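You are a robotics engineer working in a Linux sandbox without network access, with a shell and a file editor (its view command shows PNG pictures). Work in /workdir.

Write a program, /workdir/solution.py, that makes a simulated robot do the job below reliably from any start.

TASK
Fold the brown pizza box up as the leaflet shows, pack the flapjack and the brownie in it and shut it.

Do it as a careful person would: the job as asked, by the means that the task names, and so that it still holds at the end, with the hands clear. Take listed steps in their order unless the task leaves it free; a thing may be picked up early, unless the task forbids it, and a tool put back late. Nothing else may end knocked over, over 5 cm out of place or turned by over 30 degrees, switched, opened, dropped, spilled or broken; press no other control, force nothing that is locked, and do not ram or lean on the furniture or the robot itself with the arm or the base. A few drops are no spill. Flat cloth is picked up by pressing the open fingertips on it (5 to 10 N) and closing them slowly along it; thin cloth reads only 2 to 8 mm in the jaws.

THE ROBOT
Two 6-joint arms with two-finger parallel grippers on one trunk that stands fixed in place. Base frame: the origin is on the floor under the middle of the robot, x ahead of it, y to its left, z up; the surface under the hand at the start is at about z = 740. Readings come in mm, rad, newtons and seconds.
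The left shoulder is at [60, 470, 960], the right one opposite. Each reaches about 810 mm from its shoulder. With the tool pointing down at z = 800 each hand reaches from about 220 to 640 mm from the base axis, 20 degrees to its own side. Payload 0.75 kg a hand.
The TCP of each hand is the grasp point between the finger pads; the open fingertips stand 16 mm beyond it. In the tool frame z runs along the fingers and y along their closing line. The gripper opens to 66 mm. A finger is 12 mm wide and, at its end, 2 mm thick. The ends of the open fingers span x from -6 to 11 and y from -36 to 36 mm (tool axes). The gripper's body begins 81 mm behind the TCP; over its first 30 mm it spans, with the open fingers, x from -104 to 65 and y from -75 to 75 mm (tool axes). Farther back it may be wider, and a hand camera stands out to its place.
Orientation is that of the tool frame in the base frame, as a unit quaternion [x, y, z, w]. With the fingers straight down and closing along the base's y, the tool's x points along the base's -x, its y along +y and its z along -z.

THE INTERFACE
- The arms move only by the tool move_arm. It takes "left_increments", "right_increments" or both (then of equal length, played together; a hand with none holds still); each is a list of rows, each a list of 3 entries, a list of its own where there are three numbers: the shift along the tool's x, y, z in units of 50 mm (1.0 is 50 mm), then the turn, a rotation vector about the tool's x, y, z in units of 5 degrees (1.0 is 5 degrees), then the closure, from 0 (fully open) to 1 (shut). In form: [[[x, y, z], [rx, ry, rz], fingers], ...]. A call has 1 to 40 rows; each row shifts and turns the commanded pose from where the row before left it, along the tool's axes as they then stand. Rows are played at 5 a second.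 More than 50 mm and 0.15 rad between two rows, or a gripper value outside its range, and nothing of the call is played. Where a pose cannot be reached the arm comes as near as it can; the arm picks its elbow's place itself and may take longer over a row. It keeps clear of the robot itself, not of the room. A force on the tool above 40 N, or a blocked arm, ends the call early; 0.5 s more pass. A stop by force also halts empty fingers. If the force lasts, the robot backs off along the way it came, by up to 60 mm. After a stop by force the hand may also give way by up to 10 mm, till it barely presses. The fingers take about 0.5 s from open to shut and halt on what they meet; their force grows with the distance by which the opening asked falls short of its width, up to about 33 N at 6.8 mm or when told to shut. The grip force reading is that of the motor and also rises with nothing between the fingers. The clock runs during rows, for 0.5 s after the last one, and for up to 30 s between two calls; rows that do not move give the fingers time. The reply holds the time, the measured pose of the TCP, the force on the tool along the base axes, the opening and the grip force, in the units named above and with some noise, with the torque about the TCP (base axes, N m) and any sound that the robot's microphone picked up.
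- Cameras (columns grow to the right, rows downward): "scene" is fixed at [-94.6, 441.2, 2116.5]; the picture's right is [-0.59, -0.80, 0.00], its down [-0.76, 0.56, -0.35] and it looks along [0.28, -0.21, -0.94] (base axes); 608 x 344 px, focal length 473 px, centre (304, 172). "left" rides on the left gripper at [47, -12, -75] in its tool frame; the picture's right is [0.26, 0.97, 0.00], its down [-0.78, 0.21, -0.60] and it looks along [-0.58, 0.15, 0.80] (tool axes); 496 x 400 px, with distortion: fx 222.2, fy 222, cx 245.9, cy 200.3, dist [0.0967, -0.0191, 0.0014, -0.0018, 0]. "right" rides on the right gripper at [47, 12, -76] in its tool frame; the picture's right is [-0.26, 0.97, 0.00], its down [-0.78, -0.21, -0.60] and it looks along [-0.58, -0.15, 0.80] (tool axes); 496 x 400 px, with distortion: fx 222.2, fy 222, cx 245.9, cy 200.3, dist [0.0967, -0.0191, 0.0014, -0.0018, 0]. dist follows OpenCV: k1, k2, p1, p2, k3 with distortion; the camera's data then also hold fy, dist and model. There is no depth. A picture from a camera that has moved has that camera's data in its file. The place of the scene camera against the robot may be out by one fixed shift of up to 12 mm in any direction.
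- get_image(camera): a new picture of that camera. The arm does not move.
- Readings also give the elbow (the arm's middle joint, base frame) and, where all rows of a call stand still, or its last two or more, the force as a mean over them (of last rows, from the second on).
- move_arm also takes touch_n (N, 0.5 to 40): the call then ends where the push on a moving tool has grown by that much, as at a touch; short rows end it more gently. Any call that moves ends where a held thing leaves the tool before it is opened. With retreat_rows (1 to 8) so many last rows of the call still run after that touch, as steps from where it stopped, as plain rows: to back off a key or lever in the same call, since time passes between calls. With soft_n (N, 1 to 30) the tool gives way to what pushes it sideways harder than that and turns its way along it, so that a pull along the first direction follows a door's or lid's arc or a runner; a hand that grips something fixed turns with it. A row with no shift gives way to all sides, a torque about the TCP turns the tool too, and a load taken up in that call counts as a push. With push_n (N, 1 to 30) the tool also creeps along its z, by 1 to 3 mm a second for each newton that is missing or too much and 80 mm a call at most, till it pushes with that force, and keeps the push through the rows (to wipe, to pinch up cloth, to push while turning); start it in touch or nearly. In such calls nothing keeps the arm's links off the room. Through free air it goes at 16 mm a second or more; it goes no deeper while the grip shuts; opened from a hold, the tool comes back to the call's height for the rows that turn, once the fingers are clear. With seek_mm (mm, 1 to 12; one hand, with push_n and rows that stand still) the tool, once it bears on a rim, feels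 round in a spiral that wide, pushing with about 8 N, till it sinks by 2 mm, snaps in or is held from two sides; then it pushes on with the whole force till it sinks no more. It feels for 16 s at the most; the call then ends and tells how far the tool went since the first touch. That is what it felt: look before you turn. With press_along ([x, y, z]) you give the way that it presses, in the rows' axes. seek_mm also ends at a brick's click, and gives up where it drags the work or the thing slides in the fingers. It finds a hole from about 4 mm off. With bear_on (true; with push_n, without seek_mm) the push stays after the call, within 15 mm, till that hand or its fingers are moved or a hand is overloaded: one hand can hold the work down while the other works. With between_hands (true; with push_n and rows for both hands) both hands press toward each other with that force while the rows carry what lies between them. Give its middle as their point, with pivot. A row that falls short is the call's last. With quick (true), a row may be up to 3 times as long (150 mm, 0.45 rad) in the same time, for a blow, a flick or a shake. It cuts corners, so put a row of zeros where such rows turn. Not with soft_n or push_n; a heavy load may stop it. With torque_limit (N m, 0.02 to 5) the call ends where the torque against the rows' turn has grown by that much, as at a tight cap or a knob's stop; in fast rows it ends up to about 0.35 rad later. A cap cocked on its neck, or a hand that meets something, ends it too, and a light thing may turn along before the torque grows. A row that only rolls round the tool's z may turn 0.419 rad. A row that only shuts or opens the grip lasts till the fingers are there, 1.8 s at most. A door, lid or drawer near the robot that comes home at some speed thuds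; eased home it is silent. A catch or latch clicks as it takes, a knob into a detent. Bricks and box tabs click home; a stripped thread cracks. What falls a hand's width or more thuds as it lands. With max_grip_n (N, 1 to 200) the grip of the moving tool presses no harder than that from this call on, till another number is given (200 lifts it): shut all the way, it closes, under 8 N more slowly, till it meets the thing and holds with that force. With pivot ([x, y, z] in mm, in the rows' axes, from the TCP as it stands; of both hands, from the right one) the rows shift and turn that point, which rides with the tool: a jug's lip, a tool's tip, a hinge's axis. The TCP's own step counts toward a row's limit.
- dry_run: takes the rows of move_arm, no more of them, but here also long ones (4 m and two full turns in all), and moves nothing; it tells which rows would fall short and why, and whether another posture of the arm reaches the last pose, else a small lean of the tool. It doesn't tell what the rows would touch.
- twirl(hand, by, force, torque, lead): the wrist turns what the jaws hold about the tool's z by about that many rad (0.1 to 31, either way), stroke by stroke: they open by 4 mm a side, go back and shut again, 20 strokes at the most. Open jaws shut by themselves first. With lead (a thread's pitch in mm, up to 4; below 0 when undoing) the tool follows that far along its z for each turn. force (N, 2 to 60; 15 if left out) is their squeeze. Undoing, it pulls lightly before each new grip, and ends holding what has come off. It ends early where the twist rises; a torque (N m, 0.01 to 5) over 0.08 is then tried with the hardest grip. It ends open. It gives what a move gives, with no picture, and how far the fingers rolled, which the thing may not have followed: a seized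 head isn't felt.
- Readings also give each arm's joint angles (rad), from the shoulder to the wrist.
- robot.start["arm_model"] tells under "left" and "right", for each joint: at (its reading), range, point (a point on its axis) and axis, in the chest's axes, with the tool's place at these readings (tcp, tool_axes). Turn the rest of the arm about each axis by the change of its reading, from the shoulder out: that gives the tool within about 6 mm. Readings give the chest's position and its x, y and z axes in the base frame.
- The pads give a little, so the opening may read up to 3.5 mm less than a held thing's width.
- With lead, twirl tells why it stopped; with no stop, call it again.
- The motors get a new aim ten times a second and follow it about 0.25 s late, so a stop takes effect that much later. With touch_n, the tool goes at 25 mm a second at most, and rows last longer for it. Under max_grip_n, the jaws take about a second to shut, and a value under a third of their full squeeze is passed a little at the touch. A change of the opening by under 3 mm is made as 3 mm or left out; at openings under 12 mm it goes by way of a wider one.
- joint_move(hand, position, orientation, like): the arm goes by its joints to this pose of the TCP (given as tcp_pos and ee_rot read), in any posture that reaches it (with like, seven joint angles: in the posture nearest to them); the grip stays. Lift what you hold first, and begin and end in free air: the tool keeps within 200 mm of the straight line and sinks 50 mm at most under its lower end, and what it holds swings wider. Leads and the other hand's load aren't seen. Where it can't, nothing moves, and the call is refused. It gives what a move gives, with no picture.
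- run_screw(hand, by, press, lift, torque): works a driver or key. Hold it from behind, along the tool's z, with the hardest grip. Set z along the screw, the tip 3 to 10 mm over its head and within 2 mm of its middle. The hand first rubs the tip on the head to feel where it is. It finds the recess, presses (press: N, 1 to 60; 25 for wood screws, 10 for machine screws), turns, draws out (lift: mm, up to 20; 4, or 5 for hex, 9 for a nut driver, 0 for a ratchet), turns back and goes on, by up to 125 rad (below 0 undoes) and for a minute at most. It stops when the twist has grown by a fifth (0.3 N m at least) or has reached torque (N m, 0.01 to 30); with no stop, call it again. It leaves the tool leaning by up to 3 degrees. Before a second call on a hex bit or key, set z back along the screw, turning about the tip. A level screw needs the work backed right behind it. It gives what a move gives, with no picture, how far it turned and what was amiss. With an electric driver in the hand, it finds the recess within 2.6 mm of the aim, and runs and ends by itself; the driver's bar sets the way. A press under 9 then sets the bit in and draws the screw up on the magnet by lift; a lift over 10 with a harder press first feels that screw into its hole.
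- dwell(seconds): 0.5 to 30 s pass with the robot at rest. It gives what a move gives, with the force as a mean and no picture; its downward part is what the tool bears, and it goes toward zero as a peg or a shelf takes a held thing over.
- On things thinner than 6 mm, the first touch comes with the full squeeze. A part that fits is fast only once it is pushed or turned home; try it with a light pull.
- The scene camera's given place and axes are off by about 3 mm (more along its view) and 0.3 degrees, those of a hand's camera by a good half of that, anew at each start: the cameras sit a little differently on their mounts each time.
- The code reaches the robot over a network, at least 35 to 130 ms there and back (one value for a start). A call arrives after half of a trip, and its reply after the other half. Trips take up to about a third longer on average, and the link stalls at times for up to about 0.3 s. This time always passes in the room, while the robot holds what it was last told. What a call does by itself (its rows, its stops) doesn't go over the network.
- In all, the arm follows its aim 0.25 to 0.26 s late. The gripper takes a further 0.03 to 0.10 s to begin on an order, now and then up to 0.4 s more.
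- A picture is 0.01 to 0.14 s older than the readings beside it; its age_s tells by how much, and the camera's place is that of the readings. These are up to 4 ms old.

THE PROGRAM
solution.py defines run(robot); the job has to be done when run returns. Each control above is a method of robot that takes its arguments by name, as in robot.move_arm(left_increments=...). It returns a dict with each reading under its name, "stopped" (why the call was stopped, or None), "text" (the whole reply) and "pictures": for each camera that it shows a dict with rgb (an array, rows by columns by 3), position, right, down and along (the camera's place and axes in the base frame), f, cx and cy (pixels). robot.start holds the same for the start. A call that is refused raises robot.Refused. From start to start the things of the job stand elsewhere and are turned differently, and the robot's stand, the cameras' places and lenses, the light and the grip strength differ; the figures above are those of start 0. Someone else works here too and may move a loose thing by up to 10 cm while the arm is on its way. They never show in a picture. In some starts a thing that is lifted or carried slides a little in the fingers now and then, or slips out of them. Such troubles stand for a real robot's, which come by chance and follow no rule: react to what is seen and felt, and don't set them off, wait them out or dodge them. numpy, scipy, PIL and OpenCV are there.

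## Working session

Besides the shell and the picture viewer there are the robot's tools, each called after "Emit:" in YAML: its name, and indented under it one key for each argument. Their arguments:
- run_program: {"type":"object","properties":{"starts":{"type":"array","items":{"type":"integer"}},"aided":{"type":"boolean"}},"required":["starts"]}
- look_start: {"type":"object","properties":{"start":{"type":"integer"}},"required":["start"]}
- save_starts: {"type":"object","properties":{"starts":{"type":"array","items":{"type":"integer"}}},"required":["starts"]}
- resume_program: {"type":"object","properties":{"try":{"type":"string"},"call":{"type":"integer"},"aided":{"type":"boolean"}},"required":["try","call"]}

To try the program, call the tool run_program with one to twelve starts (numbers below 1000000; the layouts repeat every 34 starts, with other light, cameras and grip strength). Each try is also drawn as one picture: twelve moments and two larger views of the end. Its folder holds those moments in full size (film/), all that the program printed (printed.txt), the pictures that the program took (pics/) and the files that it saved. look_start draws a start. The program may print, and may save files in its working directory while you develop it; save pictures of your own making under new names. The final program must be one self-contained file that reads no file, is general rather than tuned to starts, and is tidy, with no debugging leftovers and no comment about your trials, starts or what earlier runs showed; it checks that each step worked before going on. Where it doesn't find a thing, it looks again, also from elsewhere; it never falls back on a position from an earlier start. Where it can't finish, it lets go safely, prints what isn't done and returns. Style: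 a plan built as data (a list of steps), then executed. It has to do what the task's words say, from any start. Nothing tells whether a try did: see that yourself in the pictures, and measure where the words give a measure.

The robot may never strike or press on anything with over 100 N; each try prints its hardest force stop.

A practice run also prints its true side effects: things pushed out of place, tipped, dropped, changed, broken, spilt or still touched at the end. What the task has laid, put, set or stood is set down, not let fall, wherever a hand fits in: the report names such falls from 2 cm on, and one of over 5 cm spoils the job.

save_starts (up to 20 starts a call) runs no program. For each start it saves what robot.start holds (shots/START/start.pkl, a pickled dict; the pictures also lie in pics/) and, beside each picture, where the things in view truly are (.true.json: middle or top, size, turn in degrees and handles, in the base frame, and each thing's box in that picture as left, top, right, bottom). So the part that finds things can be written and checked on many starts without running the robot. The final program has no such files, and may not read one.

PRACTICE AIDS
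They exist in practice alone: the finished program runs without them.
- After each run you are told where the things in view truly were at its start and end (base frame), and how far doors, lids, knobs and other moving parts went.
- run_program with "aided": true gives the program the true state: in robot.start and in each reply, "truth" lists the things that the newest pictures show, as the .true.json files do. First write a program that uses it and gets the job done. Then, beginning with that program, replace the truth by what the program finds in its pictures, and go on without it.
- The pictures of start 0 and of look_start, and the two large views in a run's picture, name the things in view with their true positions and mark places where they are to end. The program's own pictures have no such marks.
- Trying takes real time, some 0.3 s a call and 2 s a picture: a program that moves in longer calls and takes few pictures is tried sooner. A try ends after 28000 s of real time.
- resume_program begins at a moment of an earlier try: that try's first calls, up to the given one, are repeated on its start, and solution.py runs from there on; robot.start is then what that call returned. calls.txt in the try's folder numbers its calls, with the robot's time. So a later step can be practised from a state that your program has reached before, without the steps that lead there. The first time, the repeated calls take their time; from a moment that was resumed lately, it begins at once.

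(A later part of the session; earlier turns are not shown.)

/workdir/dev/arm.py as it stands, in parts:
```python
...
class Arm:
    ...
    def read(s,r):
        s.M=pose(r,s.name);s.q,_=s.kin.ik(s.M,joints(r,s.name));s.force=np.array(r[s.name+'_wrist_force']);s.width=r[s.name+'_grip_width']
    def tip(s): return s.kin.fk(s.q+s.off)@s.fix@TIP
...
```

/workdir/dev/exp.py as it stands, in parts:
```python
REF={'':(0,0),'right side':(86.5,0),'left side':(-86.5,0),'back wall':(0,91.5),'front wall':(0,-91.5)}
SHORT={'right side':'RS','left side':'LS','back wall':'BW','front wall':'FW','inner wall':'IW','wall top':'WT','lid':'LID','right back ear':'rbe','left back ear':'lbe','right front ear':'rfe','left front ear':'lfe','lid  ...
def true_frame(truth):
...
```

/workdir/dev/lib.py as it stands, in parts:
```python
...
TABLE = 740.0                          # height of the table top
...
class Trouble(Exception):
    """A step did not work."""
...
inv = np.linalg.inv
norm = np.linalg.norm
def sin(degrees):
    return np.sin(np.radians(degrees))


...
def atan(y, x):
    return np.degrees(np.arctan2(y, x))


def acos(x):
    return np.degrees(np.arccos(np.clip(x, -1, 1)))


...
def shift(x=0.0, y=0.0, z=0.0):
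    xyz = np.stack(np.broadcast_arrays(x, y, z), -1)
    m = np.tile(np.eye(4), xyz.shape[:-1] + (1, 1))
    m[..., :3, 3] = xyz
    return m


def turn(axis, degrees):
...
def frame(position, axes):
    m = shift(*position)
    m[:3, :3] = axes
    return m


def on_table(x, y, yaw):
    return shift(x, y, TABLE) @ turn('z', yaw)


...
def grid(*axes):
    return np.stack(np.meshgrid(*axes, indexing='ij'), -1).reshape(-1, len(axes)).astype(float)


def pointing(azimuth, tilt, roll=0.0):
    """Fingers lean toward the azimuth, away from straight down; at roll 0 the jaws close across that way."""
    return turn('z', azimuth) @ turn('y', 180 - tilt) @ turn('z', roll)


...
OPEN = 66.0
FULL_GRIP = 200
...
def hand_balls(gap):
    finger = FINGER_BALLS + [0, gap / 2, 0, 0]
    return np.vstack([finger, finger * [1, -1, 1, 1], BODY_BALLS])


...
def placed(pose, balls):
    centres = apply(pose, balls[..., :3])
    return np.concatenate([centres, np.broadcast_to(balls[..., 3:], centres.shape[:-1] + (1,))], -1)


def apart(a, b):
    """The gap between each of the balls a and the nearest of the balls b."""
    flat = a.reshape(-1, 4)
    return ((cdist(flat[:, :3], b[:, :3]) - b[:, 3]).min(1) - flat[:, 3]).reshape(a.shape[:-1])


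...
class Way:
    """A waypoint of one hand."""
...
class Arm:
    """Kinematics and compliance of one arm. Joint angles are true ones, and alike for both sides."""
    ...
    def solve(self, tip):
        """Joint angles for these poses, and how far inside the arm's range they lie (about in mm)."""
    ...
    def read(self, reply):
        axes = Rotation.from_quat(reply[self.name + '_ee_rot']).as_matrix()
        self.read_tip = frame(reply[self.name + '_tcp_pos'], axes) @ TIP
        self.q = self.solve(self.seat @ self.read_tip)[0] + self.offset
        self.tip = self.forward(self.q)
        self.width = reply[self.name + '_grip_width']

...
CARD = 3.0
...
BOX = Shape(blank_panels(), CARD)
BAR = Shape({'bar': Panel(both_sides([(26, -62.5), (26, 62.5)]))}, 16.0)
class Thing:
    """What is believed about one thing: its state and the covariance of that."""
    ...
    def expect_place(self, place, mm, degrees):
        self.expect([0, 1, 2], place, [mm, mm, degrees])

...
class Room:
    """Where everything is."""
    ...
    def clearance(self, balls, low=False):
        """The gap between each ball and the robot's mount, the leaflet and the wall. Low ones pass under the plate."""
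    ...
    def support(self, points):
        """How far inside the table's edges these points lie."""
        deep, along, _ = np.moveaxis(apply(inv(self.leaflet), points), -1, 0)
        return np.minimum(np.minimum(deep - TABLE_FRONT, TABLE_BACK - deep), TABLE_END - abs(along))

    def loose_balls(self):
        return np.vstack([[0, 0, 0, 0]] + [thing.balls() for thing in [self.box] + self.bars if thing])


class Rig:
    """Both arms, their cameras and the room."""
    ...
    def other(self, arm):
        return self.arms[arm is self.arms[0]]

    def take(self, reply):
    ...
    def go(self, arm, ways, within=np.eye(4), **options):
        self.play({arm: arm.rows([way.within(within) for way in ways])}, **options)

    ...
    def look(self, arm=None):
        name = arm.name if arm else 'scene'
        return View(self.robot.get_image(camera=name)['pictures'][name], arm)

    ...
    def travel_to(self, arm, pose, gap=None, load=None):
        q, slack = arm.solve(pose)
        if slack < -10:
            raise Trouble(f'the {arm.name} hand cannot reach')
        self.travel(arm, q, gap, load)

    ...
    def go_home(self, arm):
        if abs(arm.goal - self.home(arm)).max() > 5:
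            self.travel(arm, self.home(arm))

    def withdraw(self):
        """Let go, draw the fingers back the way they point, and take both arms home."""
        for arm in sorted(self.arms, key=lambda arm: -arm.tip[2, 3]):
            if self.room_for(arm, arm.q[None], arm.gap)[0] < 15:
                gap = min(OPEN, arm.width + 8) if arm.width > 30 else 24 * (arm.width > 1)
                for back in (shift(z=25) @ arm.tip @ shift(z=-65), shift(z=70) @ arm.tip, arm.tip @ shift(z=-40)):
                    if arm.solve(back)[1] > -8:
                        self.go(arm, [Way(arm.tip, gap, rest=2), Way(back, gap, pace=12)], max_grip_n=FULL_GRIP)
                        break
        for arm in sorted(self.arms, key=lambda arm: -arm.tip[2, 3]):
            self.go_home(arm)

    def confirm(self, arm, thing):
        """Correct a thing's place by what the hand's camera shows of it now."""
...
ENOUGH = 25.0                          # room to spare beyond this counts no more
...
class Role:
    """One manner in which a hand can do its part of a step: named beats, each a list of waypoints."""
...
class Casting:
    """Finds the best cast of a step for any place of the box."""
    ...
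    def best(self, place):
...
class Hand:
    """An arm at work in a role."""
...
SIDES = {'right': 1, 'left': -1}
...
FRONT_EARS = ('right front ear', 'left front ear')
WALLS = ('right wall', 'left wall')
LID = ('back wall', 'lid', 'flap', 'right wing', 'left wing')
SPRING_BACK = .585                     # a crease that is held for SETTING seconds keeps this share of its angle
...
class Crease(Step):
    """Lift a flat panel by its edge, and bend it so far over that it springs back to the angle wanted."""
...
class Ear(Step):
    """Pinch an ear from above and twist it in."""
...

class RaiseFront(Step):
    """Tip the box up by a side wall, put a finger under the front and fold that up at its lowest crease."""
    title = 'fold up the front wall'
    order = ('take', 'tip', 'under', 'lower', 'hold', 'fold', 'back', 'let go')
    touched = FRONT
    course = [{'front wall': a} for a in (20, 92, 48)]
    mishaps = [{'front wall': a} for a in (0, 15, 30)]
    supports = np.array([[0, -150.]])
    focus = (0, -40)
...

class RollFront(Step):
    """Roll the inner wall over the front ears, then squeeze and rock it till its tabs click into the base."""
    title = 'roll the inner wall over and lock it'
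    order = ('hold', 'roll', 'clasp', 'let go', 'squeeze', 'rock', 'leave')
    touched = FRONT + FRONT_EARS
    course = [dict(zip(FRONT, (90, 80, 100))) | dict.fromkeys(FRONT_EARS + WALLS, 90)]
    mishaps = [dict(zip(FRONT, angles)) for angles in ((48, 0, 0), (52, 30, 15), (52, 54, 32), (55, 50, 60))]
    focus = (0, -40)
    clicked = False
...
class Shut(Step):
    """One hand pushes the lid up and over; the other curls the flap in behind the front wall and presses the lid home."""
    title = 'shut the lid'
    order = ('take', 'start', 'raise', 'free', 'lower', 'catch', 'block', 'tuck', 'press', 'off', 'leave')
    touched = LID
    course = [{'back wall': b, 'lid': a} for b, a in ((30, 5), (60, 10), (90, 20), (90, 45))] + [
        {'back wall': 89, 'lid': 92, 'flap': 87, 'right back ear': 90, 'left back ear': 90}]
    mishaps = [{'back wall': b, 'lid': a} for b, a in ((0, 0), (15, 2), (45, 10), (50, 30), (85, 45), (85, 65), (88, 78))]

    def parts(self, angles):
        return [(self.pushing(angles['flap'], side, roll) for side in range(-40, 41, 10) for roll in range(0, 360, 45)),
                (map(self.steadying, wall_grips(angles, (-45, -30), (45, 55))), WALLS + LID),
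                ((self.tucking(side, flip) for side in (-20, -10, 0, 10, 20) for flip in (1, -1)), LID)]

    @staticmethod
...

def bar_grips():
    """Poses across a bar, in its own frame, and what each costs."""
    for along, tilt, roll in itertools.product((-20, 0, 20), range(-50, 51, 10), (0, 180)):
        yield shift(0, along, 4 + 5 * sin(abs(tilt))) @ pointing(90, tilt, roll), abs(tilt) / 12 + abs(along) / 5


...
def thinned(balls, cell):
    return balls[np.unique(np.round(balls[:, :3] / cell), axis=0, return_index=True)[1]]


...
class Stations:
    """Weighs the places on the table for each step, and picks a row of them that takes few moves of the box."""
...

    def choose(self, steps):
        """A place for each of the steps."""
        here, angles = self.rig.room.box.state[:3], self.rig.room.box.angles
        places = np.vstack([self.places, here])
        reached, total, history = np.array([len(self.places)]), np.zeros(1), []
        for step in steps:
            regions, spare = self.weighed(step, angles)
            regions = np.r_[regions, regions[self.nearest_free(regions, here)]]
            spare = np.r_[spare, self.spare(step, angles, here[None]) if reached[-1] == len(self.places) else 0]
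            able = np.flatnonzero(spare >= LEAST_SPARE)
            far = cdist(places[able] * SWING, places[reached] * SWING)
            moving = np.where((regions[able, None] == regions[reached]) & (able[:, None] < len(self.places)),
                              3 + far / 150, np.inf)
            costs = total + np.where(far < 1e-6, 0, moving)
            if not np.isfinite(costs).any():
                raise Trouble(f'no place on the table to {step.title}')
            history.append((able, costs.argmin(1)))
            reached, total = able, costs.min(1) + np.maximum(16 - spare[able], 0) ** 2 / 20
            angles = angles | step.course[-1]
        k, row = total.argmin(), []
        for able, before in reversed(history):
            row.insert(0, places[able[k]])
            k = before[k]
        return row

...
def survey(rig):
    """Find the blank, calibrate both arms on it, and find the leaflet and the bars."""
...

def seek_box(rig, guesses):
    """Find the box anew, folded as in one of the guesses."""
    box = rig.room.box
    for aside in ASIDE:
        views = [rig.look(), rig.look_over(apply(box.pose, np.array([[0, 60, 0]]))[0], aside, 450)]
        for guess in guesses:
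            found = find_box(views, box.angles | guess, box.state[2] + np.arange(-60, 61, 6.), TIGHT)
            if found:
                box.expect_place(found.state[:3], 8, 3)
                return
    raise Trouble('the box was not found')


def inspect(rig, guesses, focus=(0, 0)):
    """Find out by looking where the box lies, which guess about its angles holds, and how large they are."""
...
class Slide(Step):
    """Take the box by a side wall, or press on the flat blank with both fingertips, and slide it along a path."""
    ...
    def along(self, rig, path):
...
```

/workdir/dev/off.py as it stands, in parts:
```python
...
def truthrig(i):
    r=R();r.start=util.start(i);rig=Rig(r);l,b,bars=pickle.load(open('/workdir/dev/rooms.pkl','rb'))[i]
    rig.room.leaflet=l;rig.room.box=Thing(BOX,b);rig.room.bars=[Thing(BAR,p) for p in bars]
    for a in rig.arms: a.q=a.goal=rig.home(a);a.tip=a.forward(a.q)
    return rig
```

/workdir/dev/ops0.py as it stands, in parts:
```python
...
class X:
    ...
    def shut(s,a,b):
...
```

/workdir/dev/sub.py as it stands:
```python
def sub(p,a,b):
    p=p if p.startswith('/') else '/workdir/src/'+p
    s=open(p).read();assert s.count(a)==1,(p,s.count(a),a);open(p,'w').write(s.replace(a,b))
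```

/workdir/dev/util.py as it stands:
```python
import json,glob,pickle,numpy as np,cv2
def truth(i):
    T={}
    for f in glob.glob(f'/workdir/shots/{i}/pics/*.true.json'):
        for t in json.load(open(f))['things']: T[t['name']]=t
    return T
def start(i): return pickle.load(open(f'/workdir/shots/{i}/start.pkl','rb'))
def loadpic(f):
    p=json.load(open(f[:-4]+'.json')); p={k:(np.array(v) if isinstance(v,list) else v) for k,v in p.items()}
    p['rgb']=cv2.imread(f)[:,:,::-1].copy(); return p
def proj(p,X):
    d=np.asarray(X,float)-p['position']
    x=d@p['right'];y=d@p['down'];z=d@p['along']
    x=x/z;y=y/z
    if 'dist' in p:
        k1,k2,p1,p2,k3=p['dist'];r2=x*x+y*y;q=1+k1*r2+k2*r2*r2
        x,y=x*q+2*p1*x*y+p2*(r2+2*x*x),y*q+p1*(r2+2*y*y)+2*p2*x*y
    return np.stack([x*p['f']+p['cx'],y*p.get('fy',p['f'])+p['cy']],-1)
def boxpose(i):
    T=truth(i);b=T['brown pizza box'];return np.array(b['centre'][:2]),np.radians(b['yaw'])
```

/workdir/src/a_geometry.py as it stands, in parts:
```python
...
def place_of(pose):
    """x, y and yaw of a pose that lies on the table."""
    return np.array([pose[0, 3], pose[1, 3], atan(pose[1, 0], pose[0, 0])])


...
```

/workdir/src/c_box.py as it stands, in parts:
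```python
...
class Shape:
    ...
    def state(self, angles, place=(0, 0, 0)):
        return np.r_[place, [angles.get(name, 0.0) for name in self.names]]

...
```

View /workdir/start0/pics/000_scene.png

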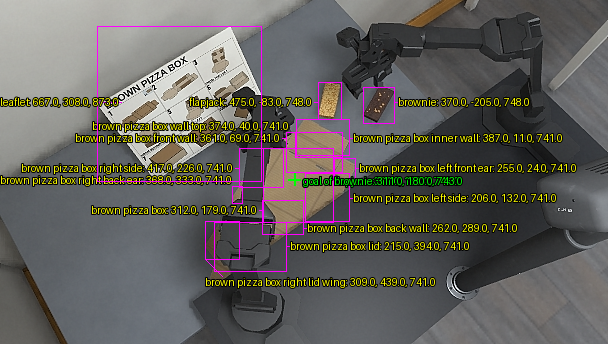

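```bash
cd /workdir && ls runs | tail -20; ls runs/046_start* -d; ls $(ls -d runs/046_start* | head -1); cat shots/0/pics/*scene*.true.json | head -c 2500; cat > /tmp/a.py <<'E'
from off import *
for i in range(34):
    rig=truthrig(i); r=rig.room
    print(i, r.box.state[:3], [b.state[:3] for b in r.bars], place_of(r.leaflet), rig.arms[0].shoulder)
E
./py /tmp/a.py; nproc; free -g
```

```text
038_start12
039_start12
040_start12
041_start12
042_start12
043_start12
044_start1
044_start24
045_start24
045_start7
046_start0
046_start1
046_start12
046_start15
046_start19
046_start21
046_start30
046_start32
046_start4
046_start9
runs/046_start0
runs/046_start1
runs/046_start12
runs/046_start15
runs/046_start19
runs/046_start21
runs/046_start30
runs/046_start32
runs/046_start4
runs/046_start9
cal.pkl
calls.txt
film
film.png
pics
printed.txt
room.pkl
solution.py
start.pkl
views.pkl
{"time_s": 0.0, "things": [{"name": "brown pizza box", "centre": [312.0, 179.0, 741.0], "size": [173.0, 183.0, 3.0], "yaw": 24.0, "tilt": 0, "foot_top_z": [740.0, 743.0], "box": [263, 148, 333, 222]}, {"name": "flapjack", "centre": [475.0, -83.0, 748.0], "size": [52.0, 125.0, 16.0], "yaw": 42.0, "tilt": 0, "foot_top_z": [740.0, 756.0], "box": [318, 82, 341, 119]}, {"name": "brown pizza box inside", "top": [311.0, 180.0, 743.0], "size": [146.0, 146.0], "yaw": 24.0}, {"name": "brownie", "centre": [370.0, -205.0, 748.0], "size": [52.0, 125.0, 16.0], "yaw": -156.0, "tilt": 0, "foot_top_z": [740.0, 756.0], "box": [363, 87, 394, 123]}, {"name": "brown pizza box right side", "centre": [417.0, 226.0, 741.0], "moves": "turns", "axis": [0.41, -0.91, 0.0], "pivot": [390.0, 214.0, 741.0], "now": -0.0, "shut_open": [90.0, 0.0], "box": [239, 148, 283, 187]}, {"name": "brown pizza box right back ear", "centre": [368.0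, 333.0, 741.0], "handles": [[355.0, 352.0, 741.0]], "moves": "turns", "axis": [0.91, 0.41, 0.0], "pivot": [381.0, 307.0, 741.0], "now": 0.0, "shut_open": [90.0, 0.0], "box": [232, 186, 242, 203]}, {"name": "brown pizza box back wall", "centre": [262.0, 289.0, 741.0], "moves": "turns", "axis": [0.91, 0.41, 0.0], "pivot": [274.0, 262.0, 741.0], "now": -0.0, "shut_open": [90.0, 0.0], "box": [262, 200, 303, 234]}, {"name": "brown pizza box inner wall", "centre": [387.0, 11.0, 741.0], "handles": [[395.0, -7.0, 741.0]], "moves": "turns", "axis": [-0.91, -0.41, 0.0], "pivot": [375.0, 37.0, 741.0], "now": -0.0, "shut_open": [90.0, 0.0], "box": [296, 119, 349, 155]}, {"name": "brown pizza box wall top", "centre": [374.0, 40.0, 741.0], "moves": "turns", "axis": [-0.91, -0.41, 0.0], "pivot": [372.0, 43.0, 741.0], "now": -0.0, "shut_open": [90.0, 0.0], "box": [295, 132, 342, 157]}, {"name": "brown pizza box right front ear", "centre": [465.0, 118.0, 741.0], "handles": [[470.0, 96.0, 741.0]], "moves": "turns", "axis": [-0.91, -0.41, 0.0], "pivot": [453.0, 146.0, 741.0], "now": -0.0, "shut_open": [90.0, 0.0]}, {"name": "brown pizza box left front ear", "centre": [255.0, 24.0, 741.0], "handles": [[274.0, 8.0, 741.0]], "moves": "turns", "axis": [-0.91, -0.41, 0.0], "pivot": [242.0, 51.0, 741.0], "now": -0.0, "shut_open": [90.0, 0.0], "box": [334, 158, 355, 181]}, {"name": "brown pizza box front wall", "centre": [361.0, 69.0, 741.0], "moves": "turns", "axis": [-0.91, -0.41, 0.0], "pivot": [349.0, 95.0, 741.0], "now": -0.0, "shut_open": [90.0, 0.0], "box": [286, 132, 342, 170 [311.5 178.7  24.2] [array([475., -83.,  42.]), array([ 370., -205., -156.])] [570.5 308.    0. ] [ 60. 470. 960.]
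1 [353.1 118.2  39.2] [array([ 399., -146., -160.]), array([634., 119.,  34.])] [444.8 366.8  45. ] [ 60. 470. 960.]
2 [390.3 108.4 -22.8] [array([ 318., -188.,  -95.]), array([ 556., -246.,  -80.])] [660. 140.   0.] [ 60. 470. 960.]
3 [420.9 111.3   4.2] [array([ 328., -304.,  114.]), array([ 611., -190., -136.])] [640. 136.   0.] [ 60. 470. 960.]
4 [280.  249.8  50.7] [array([ 490., -105., -140.]), array([586.,  55.,  27.])] [409.  405.6  46. ] [ 60. 470. 960.]
5 [428.2 212.2   1.9] [array([ 287., -102.,    3.]), array([ 480., -168.,   93.])] [664.  260.   -1.5] [ 60. 470. 960.]
6 [394.8 107.3  16.8] [array([ 262., -291., -142.]), array([ 516., -238., -152.])] [600. 150.   0.] [ 60. 470. 960.]
7 [287.7 333.   76. ] [array([ 506.,  -31., -117.]), array([ 658.,  119., -102.])] [444.8 515.8  45. ] [ 60. 470. 960.]
8 [282.8 239.8  58.8] [array([ 451., -115.,  170.]), array([641., 104.,  41.])] [439.  408.6  46. ] [ 60. 470. 960.]
9 [257.6 272.9  63.2] [array([ 265.,  -37., -150.]), array([439., -45., -52.])] [341.4 458.3  48. ] [ 60. 470. 960.]
10 [293.  220.9  60.1] [array([ 467., -126.,   70.]), array([560.,  26.,  89.])] [360.8 449.8  45. ] [ 60. 470. 960.]
11 [350.8 260.   68.9] [array([589., -71.,   7.]), array([598., 106., -87.])] [421.4 491.2  43. ] [ 60. 470. 960.]
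12 [329.6   9.2   0.2] [array([ 257., -355., -143.]), array([ 443., -264.,  -76.])] [564.  92.   0.] [ 60. 470. 960.]
13 [356.4 282.7  70.1] [array([552., -57.,  36.]), array([621., 117.,   0.])] [447.4 456.3  48. ] [ 60. 470. 960.]
14 [433.1 253.3  27.1] [array([319., -83.,  93.]), array([ 489., -136.,  -51.])] [570. 300.   0.] [ 60. 470. 960.]
15 [369.  173.6  46. ] [array([ 570.,  -89., -129.]), array([ 635.,  138., -120.])] [433.7 398.2  49. ] [ 60. 470. 960.]
16 [419.6 143.6  -3. ] [array([ 329., -164.,  -96.]), array([ 504., -155., -126.])] [656. 292.   0.] [ 60. 470. 960.]
17 [424.2 236.6  -1.9] [array([250., -48.,  -3.]), array([ 527., -109.,    0.])] [660. 300.   0.] [ 60. 470. 960.]
18 [377.5 221.8  19. ] [array([ 313., -178.,   60.]), array([447., -33., 126.])] [573.5 307.    0. ] [ 60. 470. 960.]
19 [298.2 162.6  27.5] [array([ 318., -128.,  136.]), array([ 525., -103.,  -87.])] [568.5 211.    0. ] [ 60. 470. 960.]
20 [365.8  70.4   1.3] [array([ 230., -237.,   90.]), array([ 457., -251.,  156.])] [620. 150.   0.] [ 60. 470. 960.]
21 [331.  264.   28.9] [array([ 534.,  -30., -161.]), array([665., 211., 167.])] [440.  457.6  46. ] [ 60. 470. 960.]
22 [311.8   9.9  31.3] [array([ 221., -338.,   59.]), array([ 404., -273.,   59.])] [573.5  78.3   1. ] [ 60. 470. 960.]
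23 [362.9 222.8  73.2] [array([430., -40.,  67.]), array([568., -34., 169.])] [404.6 456.   44. ] [ 60. 470. 960.]
24 [468.5 274.   10.2] [array([387., -24.,  71.]), array([ 613., -176.,  118.])] [712. 304.   0.] [ 60. 470. 960.]
25 [334.9 250.4  65.9] [array([546., -65.,  53.]), array([ 598.,  102., -139.])] [412.6 500.   44. ] [ 60. 470. 960.]
26 [444.3  67.    8.5] [array([ 314., -159.,  150.]), array([ 439., -249.,  -54.])] [652. 184.   0.] [ 60. 470. 960.]
27 [326.7 269.7  62.5] [array([471.,   1., 101.]), array([567., 161., -42.])] [381.6 520.   44. ] [ 60. 470. 960.]
28 [429.5 242.4  18.6] [array([ 257., -177.,  -92.]), array([ 427.,  -96., -170.])] [640. 268.   0.] [ 60. 470. 960.]
29 [302.2 -11.8  31.4] [array([ 264., -317.,  109.]), array([ 488., -258.,  -17.])] [570.5 105.7  -1. ] [ 60. 470. 960.]
30 [336.4 120.4 -13.2] [array([ 332., -333.,  157.]), array([ 516., -157.,   83.])] [562.5 167.    0. ] [ 60. 470. 960.]
31 [324.3 270.2  69.2] [array([518.,  56.,  14.]), array([ 611.,  117., -174.])] [435.6 529.   44. ] [ 60. 470. 960.]
32 [263.2 238.   41.1] [array([ 357.,  -34., -137.]), array([ 496.,   30., -174.])] [336.4 475.2  43. ] [ 60. 470. 960.]
33 [414.7  46.3  20. ] [array([ 325., -251., -125.]), array([ 436., -408., -123.])] [696.  48.   0.] [ 60. 470. 960.]
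2
               total        used        free      shared  buff/cache   available
Mem:               3           0           3           0           0           3
Swap:              0           0           0
```

```bash
cd /workdir && grep -n "truth\|def log" dev/ops0.py dev/arm.py | head -20; sed -n 1,60p dev/ops0.py | cut -c1-220; head -5 runs/046_start0/calls.txt; tail -3 runs/046_start0/calls.txt; ls runs/046_start0/pics | head; cat runs/046_start0/printed.txt | head
```

```text
dev/ops0.py:12:        s.g.snap(*cams);s.B=true_frame(s.g.r['truth'])
dev/ops0.py:14:    def show(s,tag,a): print(s.g.r['time_s'],tag,s.at(a).round(1),'F',s.F[:3,:3].T@a.force,state(s.g.r['truth']).replace(', 741.0','').replace('tilt0 ','')[3:],s.g.r['stopped'] or '',file=s.log,flush=True)
UP=np.array([0,0,1.])
def unit(v): return np.asarray(v,float)/np.linalg.norm(v)
def leaning(lean,side,flip=1):
    "hinge frame (x = push): fingers lean toward x and y; tool y = flip * push"
    d=unit([np.tan(np.radians(lean)),np.tan(np.radians(side)),-1]);y=unit(np.cross([0,1,0],d));y*=flip*np.sign(y[0])
    return np.array([np.cross(y,d),y,d]).T
def hinge(u,v,push): return T([u,v,0],rotv([0,0,np.radians(push)]))
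class X:
    def __init__(s,robot):
        s.robot=robot;s.g=Rig(robot);cal12(s.g);s.log=open('log.txt','w');s.B=None;s.pt=np.zeros(3);s.F=np.eye(4)
    def look(s,*cams):
        s.g.snap(*cams);s.B=true_frame(s.g.r['truth'])
    def at(s,a): return (inv(s.F)@a.tip()@T(s.pt,np.eye(3)))[:3,3]
    def show(s,tag,a): print(s.g.r['time_s'],tag,s.at(a).round(1),'F',s.F[:3,:3].T@a.force,state(s.g.r['truth']).replace(', 741.0','').replace('tilt0 ','')[3:],s.g.r['stopped'] or '',file=s.log,flush=True)
    def P(s,u,v,z,az,tilt,roll=0): return s.B@T([u,v,z],orient(az,tilt,roll))
    def up(s,a,h=90,**kw):
        s.g.go(a,a.goal,load=[0,0,0]);s.g.go(a,T(np.r_[a.goal[:2,3],740+h],a.goal[:3,:3]),**kw)
    def park(s,a):
        sg=1 if a.name=='left' else -1;s.up(a,150);s.g.jump(a,T([330,sg*260,920],orient(-sg*45,10)))
    def hold(s,a,u,v,az,tilt,roll=0,f=26,side=(0,0)):
        g=s.g;g.jump(a,s.P(u,v,110,az,tilt,roll));g.go(a,s.P(u,v,20,az,tilt,roll),grip=1);g.press(a,s.P(u,v,6,az,tilt,roll),f)
        if any(side): g.go(a,a.goal,load=s.B[:3,:3]@[side[0],side[1],-f])
    def drag(s,a,to):
        g=s.g;d=np.r_[to,0]-np.r_[s.B[:2,3],0];g.go(a,a.tip(),load=[0,0,-5]);g.go(a,T(a.goal[:3,3]+d,a.goal[:3,:3]),mm=8,load=unit(d)*4+[0,0,-5]);g.go(a,a.tip(),load=[0,0,0])
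    def setup(s,H,O,flip):
        s.F=F=s.B@H;s.pt=pt=np.array([-5*np.sign(O[2,0])*(abs(O[2,0])>.05),-34*flip,0])
        def Q(x,z): return F@T([x,0,z],O)@T(-pt,np.eye(3))
        def A(th,r): t=np.radians(th);return Q(-r*np.cos(t),r*np.sin(t))
        def ld(th,f,ft=0): t=np.radians(th);return F[:3,:3]@[f*np.cos(t)+ft*np.sin(t),0,-f*np.sin(t)+ft*np.cos(t)]
        return Q,A,ld
    def lift(s,a,Q,A,ld,r,N,top,lead,step=5):
        g=s.g
        g.go(a,Q(-r-14,a.goal[2,3]-740),Q(-r-12,20));g.go(a,Q(-r-9,4),mm=12);g.go(a,Q(-r-9,0))
        g.go(a,Q(-r,0),mm=3);g.go(a,a.goal,a.goal,a.goal,load=ld(0,N)+[0,0,-1]);s.show('push',a)
        for k in range(16):
            p=s.at(a);th=np.degrees(np.arctan2(p[2],-p[0]));rad=np.hypot(p[2],p[0])
            if rad<r-22 or th>top: break
            g.go(a,A(th+step*57/r,rad),mm=3,load=ld(th+lead,N,(min(0.33*(th+lead+3),5)+2)*min(1,57/r)));s.show(f' th{th:.0f}',a)
        s.show('lifted',a);return th,rad
    def crease(s,a,H,r,O,flip,top,N=20,wait=7):
        g=s.g;Q,A,ld=s.setup(H,O,flip)
        g.jump(a,Q(-r-12,90));a.grip=0
        th,rad=s.lift(a,Q,A,ld,r,N,23,0);g.take(s.robot.dwell(seconds=3))
        g.go(a,A(th,r+18),load=[0,0,0]);s.show('off',a)
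        th,rad=s.lift(a,Q,A,ld,r,N*.7,28,10,8);rr=r-12
        g.go(a,A(50,rr),load=ld(50,0,4),mm=8)
        g.go(a,*[A(t,rr) for t in np.arange(58,top,8)],A(top,rr),mm=10,load=ld(top,0,4));s.show('over',a)
        g.take(s.robot.dwell(seconds=wait));s.show('held',a)
        g.go(a,*[A(t,rr) for t in np.arange(top,top*.58-15,-10)],load=[0,0,0]);s.show('back',a)
        g.go(a,Q(s.at(a)[0]-8,r+30));s.show('free',a)
    def front(s,a,side,flip):
        g=s.g;H=hinge(0,-91.5,90);O=leaning(10,side,flip);Q,A,ld=s.setup(H,O,flip);r=120
        g.jump(a,Q(-r-12,90));a.grip=0
        th,rad=s.lift(a,Q,A,ld,r,11,28,0,8);g.take(s.robot.dwell(seconds=3))
        g.go(a,A(th,r+25),load=[0,0,0]);s.show('off',a)
        th,rad=s.lift(a,Q,A,ld,r,7,25,10,14)
        g.go(a,A(45,100),load=ld(45,0,2));s.show('45',a)
        g.go(a,A(60,100),A(75,100),load=ld(75,0,2));s.show('75',a)
        g.go(a,A(95,100),load=ld(90,0,2));g.take(s.robot.dwell(seconds=3));s.show('95',a);s.look('scene','left','right')
        g.go(a,A(70,100),A(45,105),A(42,150),Q(-150,140),load=[0,0,0]);s.show('free',a)
1 2.4 s move_arm
2 4.6 s move_arm
3 7.6 s move_arm
4 7.6 s get_image
5 9.5 s move_arm
30 83.4 s move_arm
31 83.5 s get_image
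32 88.3 s move_arm
000_left.json
000_left.png
000_right.json
000_right.png
000_scene.json
000_scene.png
005_scene.json
005_scene.png
007_left.json
007_left.png
left 380 167
[-0.   1.8 -0.5 -0.4 -0.2 -0.1]
[-0.9 -0.3  1.7 -0.1 -0.2  0. ]
[ 1.4 -0.4 -4.1  0.4  0.3  0.1]
[ 0.6  0.7  0.1 -0.3  0.  -0.4]
[ 1.4  0.2 -1.9  0.2  0.   0. ]
[-2.6  0.9  1.1 -0.1 -0.8  0.2]
right 480 62
[ 0.4  1.3 -2.8  0.3 -0.3  0. ]
[ 3.1 -1.6  0.4  0.1  0.1  0.5]
```

```bash
cd /workdir
cat > /tmp/e.py <<'E'
import re
s=open('src/g_steps.py').read()
a=s.index('def bar_grips():'); 
s=s[:a].rstrip()+'\n'
open('src/g_steps.py','w').write(s)
E
python3 /tmp/e.py
cat > src/k_bars.py <<'E'


# ---------------------------------------------------------------- handling the bars

BAR_GRIP = 4.0                         # well under what dents them
RELEASE = 60.0                         # the opening that frees one
BAR_BALLS = BAR.balls(BAR.state({})) - [0, 0, TABLE, 0]
GRIP_CHOICES = grid((-20, 0, 20), range(-50, 51, 10), (0, 180)).T          # along the bar, tilt, roll
GRIPS = shift(0, GRIP_CHOICES[0], 4 + 5 * sin(abs(GRIP_CHOICES[1]))) @ pointing(90, *GRIP_CHOICES[1:])
GRIP_COSTS = abs(GRIP_CHOICES[0]) / 5 + abs(GRIP_CHOICES[1]) / 12


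def spare_at(rig, arm, poses, gap, bar):
    """How much an arm has to spare with its hand at each of the poses, where it may touch only that bar."""
    spare = np.minimum(arm.solve(poses)[1], ENOUGH)
    able = spare > 0
    if able.any():
        balls = placed(poses[able], hand_balls(gap))
        room = np.minimum(rig.room.clearance(balls), 2 * apart(balls, thinned(rig.room.loose_balls(bar), 12)) + 8)
        spare[able] = np.minimum(spare[able], room.min(1))
    return spare


def grip_spare(rig, arm, bar, poses):
    """For each pose of a bar and each grip, how much the arm has to spare in taking it or laying it down so."""
    hands = poses[..., None, :, :] @ GRIPS
    return np.minimum(*(spare_at(rig, arm, shift(z=z) @ hands, OPEN, bar) for z in (0, 50))) - GRIP_COSTS


def bar_room(rig, bar, poses):
    """How much room a bar has on the table at each of the poses."""
    balls = placed(poses, BAR_BALLS)
    room = np.minimum(rig.room.clearance(balls, low=True), apart(balls, thinned(rig.room.loose_balls(bar), 12)) + 8)
    return np.minimum(room, rig.room.support(balls[..., :3]) - 15).min(-1)


def settle(rig, arm, way):
    """Go to a waypoint, and tell the shift that makes up for how far off the fingers come to rest."""
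    rig.go(arm, [replace(way, rest=1)])
    return shift(*(way.pose - arm.tip)[:3, 3].clip(-4, 4) / 2)


def check_bar(arm):
    if not 44 < arm.width < 56:
        raise Trouble(f'the {arm.name} hand has no bar in it')


def take_bar(rig, arm, bar, grip):
    rig.travel_to(arm, shift(z=50) @ bar.pose @ grip, OPEN)
    rig.confirm(arm, bar)
    pose = bar.pose @ grip
    pose = settle(rig, arm, Way(shift(z=22) @ pose)) @ pose
    rig.go(arm, [Way(pose, pace=6, rest=1)])
    rig.go(arm, [Way(pose, 0, rest=7)], max_grip_n=BAR_GRIP)
    check_bar(arm)
    rig.go(arm, [Way(shift(z=32) @ pose, 0, pace=8)])
    check_bar(arm)
    rig.room.bars.remove(bar)


def lay_bar(rig, arm, pose, height):
    """Lower the hand that holds a bar to the pose, let go and rise."""
    pose = settle(rig, arm, Way(shift(z=15) @ pose, 0, pace=12)) @ pose
    check_bar(arm)
    rig.go(arm, [Way(pose, 0, pace=4, rest=1), Way(pose, RELEASE, rest=4)])
    rig.go(arm, [Way(shift(z=height) @ pose, RELEASE, pace=12)], max_grip_n=FULL_GRIP)


def park(rig, bar, swept):
    """Lay a bar down well away from all these balls."""
    poses = on_table(*grid(range(200, 720, 35), range(-760, 800, 35), range(0, 180, 30)).T)
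    poses = poses[rig.room.support(poses[:, :3, 3]) > 70]
    away = apart(placed(poses, BAR_BALLS[::2]), thinned(swept, 25)).min(1)
    merit = np.minimum(away, 90) / 3 - norm((poses - bar.pose)[:, :3, 3], axis=1) / 70
    good = (away > 15) & (bar_room(rig, bar, poses) > 25)
    poses, merit, options = poses[good], merit[good], []
    for arm in rig.arms:
        pick = grip_spare(rig, arm, bar, bar.pose)
        for k in np.flatnonzero(pick > 0):
            for about in (turn('z', 0), turn('z', 180)):
                put = poses @ about @ GRIPS[k]
                spare = np.minimum(*(spare_at(rig, arm, shift(z=z) @ put, OPEN, bar) for z in (0, 50)))
                spare = np.minimum(spare - GRIP_COSTS[k], pick[k])
                scores = np.where(spare > 0, merit - np.maximum(16 - spare, 0) ** 2 / 12, -np.inf)
                if np.isfinite(scores).any():
                    options.append((scores.max(), arm, GRIPS[k], poses[scores.argmax()] @ about))
    if not options:
        raise Trouble('no place to lay a bar aside')
    _, arm, grip, target = max(options, key=lambda option: option[0])
    take_bar(rig, arm, bar, grip)
    rig.travel_to(arm, shift(z=32) @ target @ grip, load=placed(inv(grip), BAR_BALLS))
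    lay_bar(rig, arm, target @ grip, 50)
    bar.expect_place(place_of(target), 6, 4)
    rig.room.bars.append(bar)
    rig.confirm(arm, bar)
    rig.go_home(arm)


def easy_to_take(rig, bar, poses):
    return np.maximum(*(grip_spare(rig, arm, bar, poses).max(-1) for arm in rig.arms))


def nudge(rig, bar):
    """Push a bar along the table with two fingertips, to where it is easier to take."""
    options = []
    for heading, half, gap in ((0, 26, 60), (180, 26, 60), (90, 62.5, 32), (270, 62.5, 32)):
        side = bar.pose @ turn('z', heading)
        tilt, roll = grid(range(-55, 31, 5), (0, 180)).T
        hands = shift(-half - 6 - 12 * np.tan(np.radians(abs(tilt.clip(max=0)))), 0, 4 + 5 * sin(abs(tilt))) @ pointing(0, tilt, roll)
        for far, veer in grid((30, 55, 80, 110), (-.2, 0, .2)):
            moves = [shift(y=1 / np.radians(veer)) @ turn('z', veer * s) @ shift(y=-1 / np.radians(veer)) if veer else shift(s)
                     for s in np.linspace(0, far, 6)]
            poses = side @ np.array(moves) @ turn('z', -heading)
            room = bar_room(rig, bar, poses)
            if room[1:].min() < min(10, room[0]):
                continue
            gain = easy_to_take(rig, bar, poses[-1])
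            before = [shift(z=45) @ side @ shift(-12), side @ shift(-12)]
            line = np.array(before + [side @ move for move in moves] + [shift(z=45) @ side @ moves[-1] @ shift(-8)])
            for arm in rig.arms:
                spare = spare_at(rig, arm, line[:, None] @ hands, gap, bar).min(0) - abs(tilt) / 12
                score = min(gain, 14) + min(spare.max(), 10) - far / 40 - abs(veer) * 5
                if spare.max() > 0:
                    options.append((score, arm, line @ hands[spare.argmax()], gap, poses[-1]))
    if not options:
        raise Trouble('a bar is out of reach')
    _, arm, line, gap, target = max(options, key=lambda option: option[0])
    line, target = inv(bar.pose) @ line, inv(bar.pose) @ target
    rig.travel_to(arm, bar.pose @ line[0], gap)
    rig.confirm(arm, bar)
    rig.go(arm, [Way(pose, gap, pace=8) for pose in line[1:]], bar.pose)
    bar.expect_place(place_of(bar.pose @ target), 8, 5)
    rig.confirm(arm, bar)
    rig.go_home(arm)


class Pack(Step):
    """Lay a bar across the base of the box."""
    order = ('put', 'leave')

    def __init__(self, bar, v):
        self.title, self.bar, self.slot = 'pack a bar', bar, shift(0, v, CARD) @ turn('z', 90)
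        self.laid = False

    def parts(self, angles):
        return [(self.packing(grip, cost, about) for grip, cost in zip(GRIPS, GRIP_COSTS) for about in (0, 180))]

    def packing(self, grip, cost, about):
        put, pick = self.slot @ turn('z', about) @ grip, self.bar.pose @ grip
        return Role({'put': [Way(shift(z=75) @ put, 0), Way(put, 0)], 'leave': [Way(shift(z=75) @ put, RELEASE)]}, cost,
                    {'pick': [Way(shift(z=50) @ pick), Way(pick)]})

    def perform(self, rig, hand):
        grip = inv(self.bar.pose) @ hand.role.elsewhere['pick'][-1].pose
        above, put = (rig.room.box.pose @ way.pose for way in hand.role.beats['put'])
        take_bar(rig, hand.arm, self.bar, grip)
        rig.travel_to(hand.arm, above, load=placed(inv(grip), BAR_BALLS))
        rig.look(hand.arm)
        lay_bar(rig, hand.arm, put, 75)
        rig.look(hand.arm)
        self.laid = True

    def done(self, rig):
        return self.laid
E
cat > src/l_run.py <<'E'


# ---------------------------------------------------------------- the plan and carrying it out

ATTEMPTS = 4
PREPARATIONS = 10                      # moves of the box or the bars ahead of one step


def make_plan(bars):
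    """The leaflet's steps, with the bars packed before the lid is shut."""
    return [
        *[Crease(f'{side} wall', 57.7, 89, 85, [f'{side} front ear', f'{side} back ear']) for side in SIDES],
        *[Ear(side, end) for end in ('front', 'back') for side in SIDES],
        RaiseFront(),
        RollFront(),
        *[Crease(f'{side} wing', 50, 91, 86) for side in SIDES],
        Crease('flap', 50, 62, 45),
        *[Pack(bar, v) for bar, v in zip(bars, (37, -27))],
        Shut(),
    ]


def swept_by_box(angles, changes, places):
    balls = np.vstack([BOX.balls(BOX.state(angles | change)) for change in changes]) - [0, 0, TABLE, 0]
    return placed(on_table(*np.transpose(places)), thinned(balls[balls[:, 2] < 40], 10)).reshape(-1, 4)


def swept_by_hands(roles, pose):
    ways = [way for role in roles for ways in role.beats.values() for way in ways]
    return np.vstack([placed(pose @ way.pose, hand_balls(way.gap)) for way in ways])


def swept_by_plan(steps, row, place, angles):
    swept = []
    for step, station in zip(steps, row):
        swept += [swept_by_box(angles, [{}], np.linspace(place, station, 5)), swept_by_box(angles, step.course, [station])]
        place, angles = station, angles | step.course[-1]
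    return np.vstack(swept)


def prepare(rig, stations, steps):
    """Bring the box to where the first of the steps can be done, with no bar in the way. Gives its cast."""
    room, moves = rig.room, 0
    for _ in range(PREPARATIONS):
        awkward = [bar for bar in room.bars if easy_to_take(rig, bar, bar.pose) < 6]
        if awkward:
            nudge(rig, awkward[0])
            continue
        row, here, angles = stations.choose(steps, moves), room.box.state[:3].copy(), room.box.angles
        if np.allclose(row[0], here):
            path, cast = None, Casting(rig, steps[0], angles).best(here)
            swept = np.vstack([swept_by_box(angles, steps[0].course, [here]), swept_by_hands(cast.roles, room.box.pose)])
        else:
            path = stations.path(steps[0], angles, here, row[0])
            swept = swept_by_box(angles, [{}], path)
        in_the_way = [bar for bar in room.bars
                      if apart(bar.balls(), swept).min() < min(12, apart(bar.balls(), room.box.balls()).min() - 3)]
        if in_the_way:
            park(rig, in_the_way[0], np.vstack([swept, swept_by_plan(steps, row, here, angles)]))
        elif path is None:
            return cast
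        else:
            Slide().along(rig, path)
            rig.withdraw()
            inspect(rig, [{}])
            moves += 1
    raise Trouble('the box did not get to its place')


def carry_out(rig, stations, steps):
    """Do the first of the steps, till it is seen to be done."""
    step = steps[0]
    for _ in range(ATTEMPTS):
        guesses = [{}]
        try:
            cast = prepare(rig, stations, steps)
            guesses = [step.course[-1]] + step.mishaps
            lead, *helps = cast.roles
            step.perform(rig, Hand(rig, cast.arm, lead), *(Hand(rig, rig.other(cast.arm), role) for role in helps))
        except Trouble as trouble:
            print(f'{step.title}: {trouble}')
        rig.withdraw()
        inspect(rig, guesses, step.focus)
        if step.done(rig):
            return
    raise Trouble(f'could not {step.title}')


def run(robot):
    rig = Rig(robot)
    survey(rig)
    plan, stations = make_plan(rig.room.bars), Stations(rig)
    while plan:
        carry_out(rig, stations, plan)
        plan.pop(0)
E
cat > /tmp/e.py <<'E'
from sub import sub
sub('e_rig.py','''    def loose_balls(self):
        return np.vstack([[0, 0, 0, 0]] + [thing.balls() for thing in [self.box] + self.bars if thing])''','''    def loose_balls(self, but=None):
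        return np.vstack([[0, 0, 0, 0]] + [thing.balls() for thing in [self.box] + self.bars if thing not in (None, but)])''')
sub('h_plan.py','''    def choose(self, steps):
        """A place for each of the steps."""''','''    def choose(self, steps, moves):
        """A place for each of the steps. The more moves the first has had, the less another is worth."""''')
sub('h_plan.py','''                              3 + far / 150, np.inf)''','''                              3 + far / 150 + (0 if history else 2 * moves), np.inf)''')
E
./py /tmp/e.py; cat dev/sub.py
cat > dev/tail.py <<'E'


# ======================================================== development only
import pickle, base64, time, traceback, io, copy
np.set_printoptions(precision=0, suppress=True, linewidth=200)
LOG = open('log.txt', 'w')
REF = {'': (0, 0), 'right side': (86.5, 0), 'left side': (-86.5, 0), 'back wall': (0, 91.5), 'front wall': (0, -91.5)}
SHORT = {'right side': 'RS', 'left side': 'LS', 'right back ear': 'rb', 'left back ear': 'lb', 'right front ear': 'rf', 'left front ear': 'lf', 'front wall': 'FW', 'wall top': 'WT', 'inner wall': 'IW', 'back wall': 'BW', 'lid': 'LID', 'lid flap': 'FL', 'right lid wing': 'rw', 'left lid wing': 'lw'}
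MINE = {'right wall': 'RS', 'left wall': 'LS', 'flap': 'FL', 'right wing': 'rw', 'left wing': 'lw'}
class Proxy:
    def __init__(s, robot, calls=0):
        s.robot, s.calls, s.last, s.start, s.truth, s.old = robot, calls, robot.start, robot.start, None, {}
    def __getattr__(s, name):
        def call(**kw):
            s.calls += 1
            s.last = getattr(s.robot, name)(**kw)
            if s.last.get('truth'): s.truth = s.last['truth']
            if s.last['stopped']: log('  STOPPED', s.last['stopped'])
            for line in s.last['text'].splitlines():
                if line.startswith('heard'): log('  ', line)
            return s.last
        return call
P = None
def log(*a): print(f"[{P.calls} {P.last['time_s']:.0f}s]", *a, file=LOG, flush=True)
def true_place():
    t = {x['name'][16:]: x for x in P.truth or [] if x['name'].startswith('brown pizza box')}
    A = np.array([REF[k] for k in REF if k in t]); B = np.array([t[k].get('pivot', t[k]['centre'])[:2] for k in REF if k in t])
    if len(A) < 2: return np.full(3, np.nan)
    a = A - A.mean(0); b = B - B.mean(0); ang = atan((a[:, 0] * b[:, 1] - a[:, 1] * b[:, 0]).sum(), (a * b).sum())
    return np.r_[B.mean(0) - turn('z', ang)[:2, :2] @ A.mean(0), ang]
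def true_angles():
    t = {x['name'][16:]: x for x in P.truth or [] if x['name'].startswith('brown pizza box')}
    return {SHORT[k]: t[k]['now'] for k in SHORT if k in t}
def changes():
    now = true_angles(); now.update(zip(('x', 'y', 'yaw'), true_place()))
    for x in P.truth or []:
        if x['name'] in ('flapjack', 'brownie'): now.update({x['name'][0] + k: v for k, v in zip(('x', 'y', 'z', 'yaw', 'tilt'), [*x['centre'], x['yaw'], x['tilt']])})
        if x['name'] == 'brown pizza box': now['tilt'] = x['tilt']
    out = {k: v for k, v in now.items() if abs(v - P.old.get(k, 0)) > 1.5}
    P.old.update(out)
    return ' '.join(f'{k}={v:.0f}' for k, v in out.items())
def belief(rig):
    b = rig.room.box; t = true_angles(); mine = {MINE.get(k) or SHORT.get(k): v for k, v in b.angles.items()}
    if not t: return f'{b.state[:3]} ' + ' '.join(f'{k}={v:.0f}' for k, v in mine.items() if k and abs(v) > 3)
    return f'err {b.state[:3] - true_place()} ' + ' '.join(f'{k}:{mine[k]:.0f}/{v:.0f}' for k, v in t.items() if abs(mine[k] - v) > 2.5)
def wrap_fn(owner, name, before=None, after=None):
    f = getattr(owner, name) if owner else globals()[name]
    def g(*a, **k):
        if before: before(*a, **k)
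        try: r = f(*a, **k)
        except Trouble as t:
            if not getattr(t, 'logged', 0): log(f'  TROUBLE in {name}: {t}', changes()); t.logged = 1
            raise
        if after: after(r, *a, **k)
        return r
    setattr(owner, name, g) if owner else globals().__setitem__(name, g)
def force(arm): return np.array(P.last[arm.name + '_wrist_force'])
def after_play(r, h, beat, *a, **k):
    if VERBOSE: log(f'   {h.arm.name[0]} {beat} lag{h.lag} F{h.frame[:3, :3].T @ force(h.arm)} w{h.arm.width:.0f}', changes())
wrap_fn(Hand, 'play', after=after_play)
wrap_fn(Hand, 'come')
wrap_fn(Rig, 'confirm', after=lambda r, rig, arm, thing: VERBOSE and log(f'   {arm.name[0]} confirm', belief(rig) if thing.shape is BOX else thing.state[:3], changes()))
wrap_fn(Rig, 'withdraw')
wrap_fn(None, 'inspect', after=lambda r, rig, *a: log('  inspect', belief(rig), '|', changes()))
wrap_fn(None, 'seek_box', before=lambda *a: log('  seek_box'))
wrap_fn(None, 'park', before=lambda rig, bar, s: log('  park', bar.state[:3]), after=lambda r, rig, bar, s: log('  parked', bar.state[:3], changes()))
wrap_fn(None, 'nudge', before=lambda rig, bar: log('  nudge', bar.state[:3]), after=lambda r, rig, bar: log('  nudged', bar.state[:3], changes()))
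wrap_fn(None, 'take_bar', after=lambda r, rig, arm, *a: log(f'  took w{arm.width} f{P.last[arm.name + "_grasp_force"]}', changes()))
wrap_fn(None, 'lay_bar', after=lambda r, rig, arm, *a: log('  laid', changes()))
wrap_fn(Slide, 'along', before=lambda s, rig, path: log('  slide', path[0], '->', path[-1]), after=lambda r, s, rig, path: log('  slid to', rig.room.box.state[:3], changes()))
wrap_fn(None, 'prepare', after=lambda c, rig, st, steps: log(f'  cast {c.arm.name} spare {c.spare:.0f} at', rig.room.box.state[:3]))
for cls in (Crease, Ear, RaiseFront, RollFront, Shut, Pack): wrap_fn(cls, 'perform')
class Saver(pickle.Pickler):
    def persistent_id(s, o): return 'P' if o is P else None
    def reducer_override(s, o):
        if not isinstance(o, type) and type(o).__name__ in globals() and globals()[type(o).__name__] is type(o) and type(o).__name__ in ('Rig', 'Arm', 'Room', 'Thing', 'Shape', 'Panel', 'Crease', 'Ear', 'RaiseFront', 'RollFront', 'Shut', 'Pack'):
            return (str, ()) if False else NotImplemented
        return NotImplemented
def dump(rig, plan):
    def thing(t): return dict(vars(t), shape=t.shape is BOX)
    bars = list(dict.fromkeys(rig.room.bars + [s.bar for s in plan if isinstance(s, Pack)]))
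    return dict(calls=P.calls, arms=[dict(vars(a)) for a in rig.arms], leaflet=rig.room.leaflet, box=thing(rig.room.box), bars=[thing(b) for b in bars],
                loose=len(rig.room.bars), left=len(plan), packs=[bars.index(s.bar) for s in plan if isinstance(s, Pack)], old=P.old)
def restore(d):
    def thing(v):
        t = Thing(BOX if v['shape'] else BAR, (0, 0, 0)); vars(t).update({k: x for k, x in v.items() if k != 'shape'}); return t
    rig = Rig.__new__(Rig); rig.robot, rig.heard, rig.arms = P, '', []
    for v in d['arms']:
        a = Arm.__new__(Arm); vars(a).update(v); rig.arms.append(a)
    rig.room = Room([a.shoulder for a in rig.arms]); rig.room.leaflet = d['leaflet']; rig.room.box = thing(d['box'])
    bars = [thing(b) for b in d['bars']]; rig.room.bars = bars[:d['loose']]; P.old = d['old']
    return rig, make_plan(([None, None] + [bars[k] for k in d['packs']])[-2:])[-d['left']:]
def run(robot):
    global P
    d = pickle.loads(base64.b64decode(STATE)) if STATE else None
    P = Proxy(robot, d['calls'] if d else 0)
    try:
        if d: rig, plan = restore(d)
        else:
            rig = Rig(P); survey(rig); plan = make_plan(rig.room.bars)
            log('survey', belief(rig), [b.state[:3] for b in rig.room.bars], changes())
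        stations = Stations(rig)
        for _ in range(STEPS):
            if not plan: log('ALL DONE'); break
            pickle.dump(dump(rig, plan), open(f'state{14 - len(plan)}.pkl', 'wb'))
            log(f'== {14 - len(plan)} {plan[0].title}')
            carry_out(rig, stations, plan); plan.pop(0)
        pickle.dump(dump(rig, plan), open(f'state{14 - len(plan)}.pkl', 'wb'))
    except Exception:
        log('FAILED', traceback.format_exc()[-700:])
    P.get_image(camera='scene'); log('end', changes())
E
cat > dev/go.py <<'E'
"""go.py [steps] [verbose] [run_dir step] : build a development solution.py"""
import sys,subprocess,base64,pickle,glob
steps=int(sys.argv[1]) if len(sys.argv)>1 else 99
verbose=int(sys.argv[2]) if len(sys.argv)>2 else 1
state=''
if len(sys.argv)>4:
    d=glob.glob(f'/workdir/runs/{sys.argv[3]}*')[0];raw=open(f'{d}/state{sys.argv[4]}.pkl','rb').read();state=base64.b64encode(raw).decode()
    print('resume',d.split('/')[-1],'call',pickle.loads(raw)['calls'])
extra=open(sys.argv[5]).read() if len(sys.argv)>5 else ''
open('/tmp/cfg.py','w').write(f'\nSTEPS={steps}\nVERBOSE={verbose}\nSTATE={state!r}\n'+extra)
subprocess.run(['/workdir/dev/b.sh','dev/tail.py','/tmp/cfg.py'])
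E
python3 dev/go.py 99 1; cat > /tmp/a.py <<'E'
from off import *
import lib
for i in (12,21,3,7):
    rig=truthrig(i)
    class Stop(Exception): pass
    def tt(arm,pose,gap=None,load=None): print('  ',arm.name,pose[:3,3],'tilt',round(acos(-pose[2,2]))); raise Stop
    rig.travel_to=tt
    print(i,[round(float(easy_to_take(rig,b,b.pose))) for b in rig.room.bars])
    for b in rig.room.bars:
        for f,a in ((nudge,()),(park,(rig.room.box.balls(),))):
            t=time.time()
            try: f(rig,b,*a)
            except Stop: pass
            except Trouble as e: print(e)
            print('   ',f.__name__,round(time.time()-t,1))
E
OMP_NUM_THREADS=1 ./py /tmp/a.py
```

```text
def sub(p,a,b):
    p=p if p.startswith('/') else '/workdir/src/'+p
    s=open(p).read();assert s.count(a)==1,(p,s.count(a),a);open(p,'w').write(s.replace(a,b))
12 [22, 25]
   right [ 292.1 -328.5  790.3] tilt 15
    nudge 0.9
   right [ 245.  -339.   797.2] tilt 40
    park 1.5
   right [ 432.4 -221.3  789. ] tilt 0
    nudge 0.9
   right [ 423.6 -268.8  796.5] tilt 30
    park 1.6
21 [7, -50]
   right [585.1 -12.4 792.2] tilt 40
    nudge 0.6
   left [527.5 -11.1 796.5] tilt 30
    park 0.4
   left [622.1 220.9 791.1] tilt 25
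    nudge 0.2
no place to lay a bar aside
    park 0.1
3 [24, -9]
   right [ 348.2 -349.3  791.1] tilt 25
    nudge 0.8
   right [ 346.3 -295.9  794.9] tilt 10
    park 1.2
   right [ 647.6 -154.6  791.5] tilt 30
    nudge 0.4
no place to lay a bar aside
    park 0.4
7 [22, 18]
   right [486.  -70.2 790.7] tilt 20
    nudge 0.5
   left [506.  -31.  796.5] tilt 30
    park 0.3
   left [579.3 135.7 791.1] tilt 25
    nudge 0.4
   left [638.4 123.2 796.5] tilt 30
    park 0.4
```

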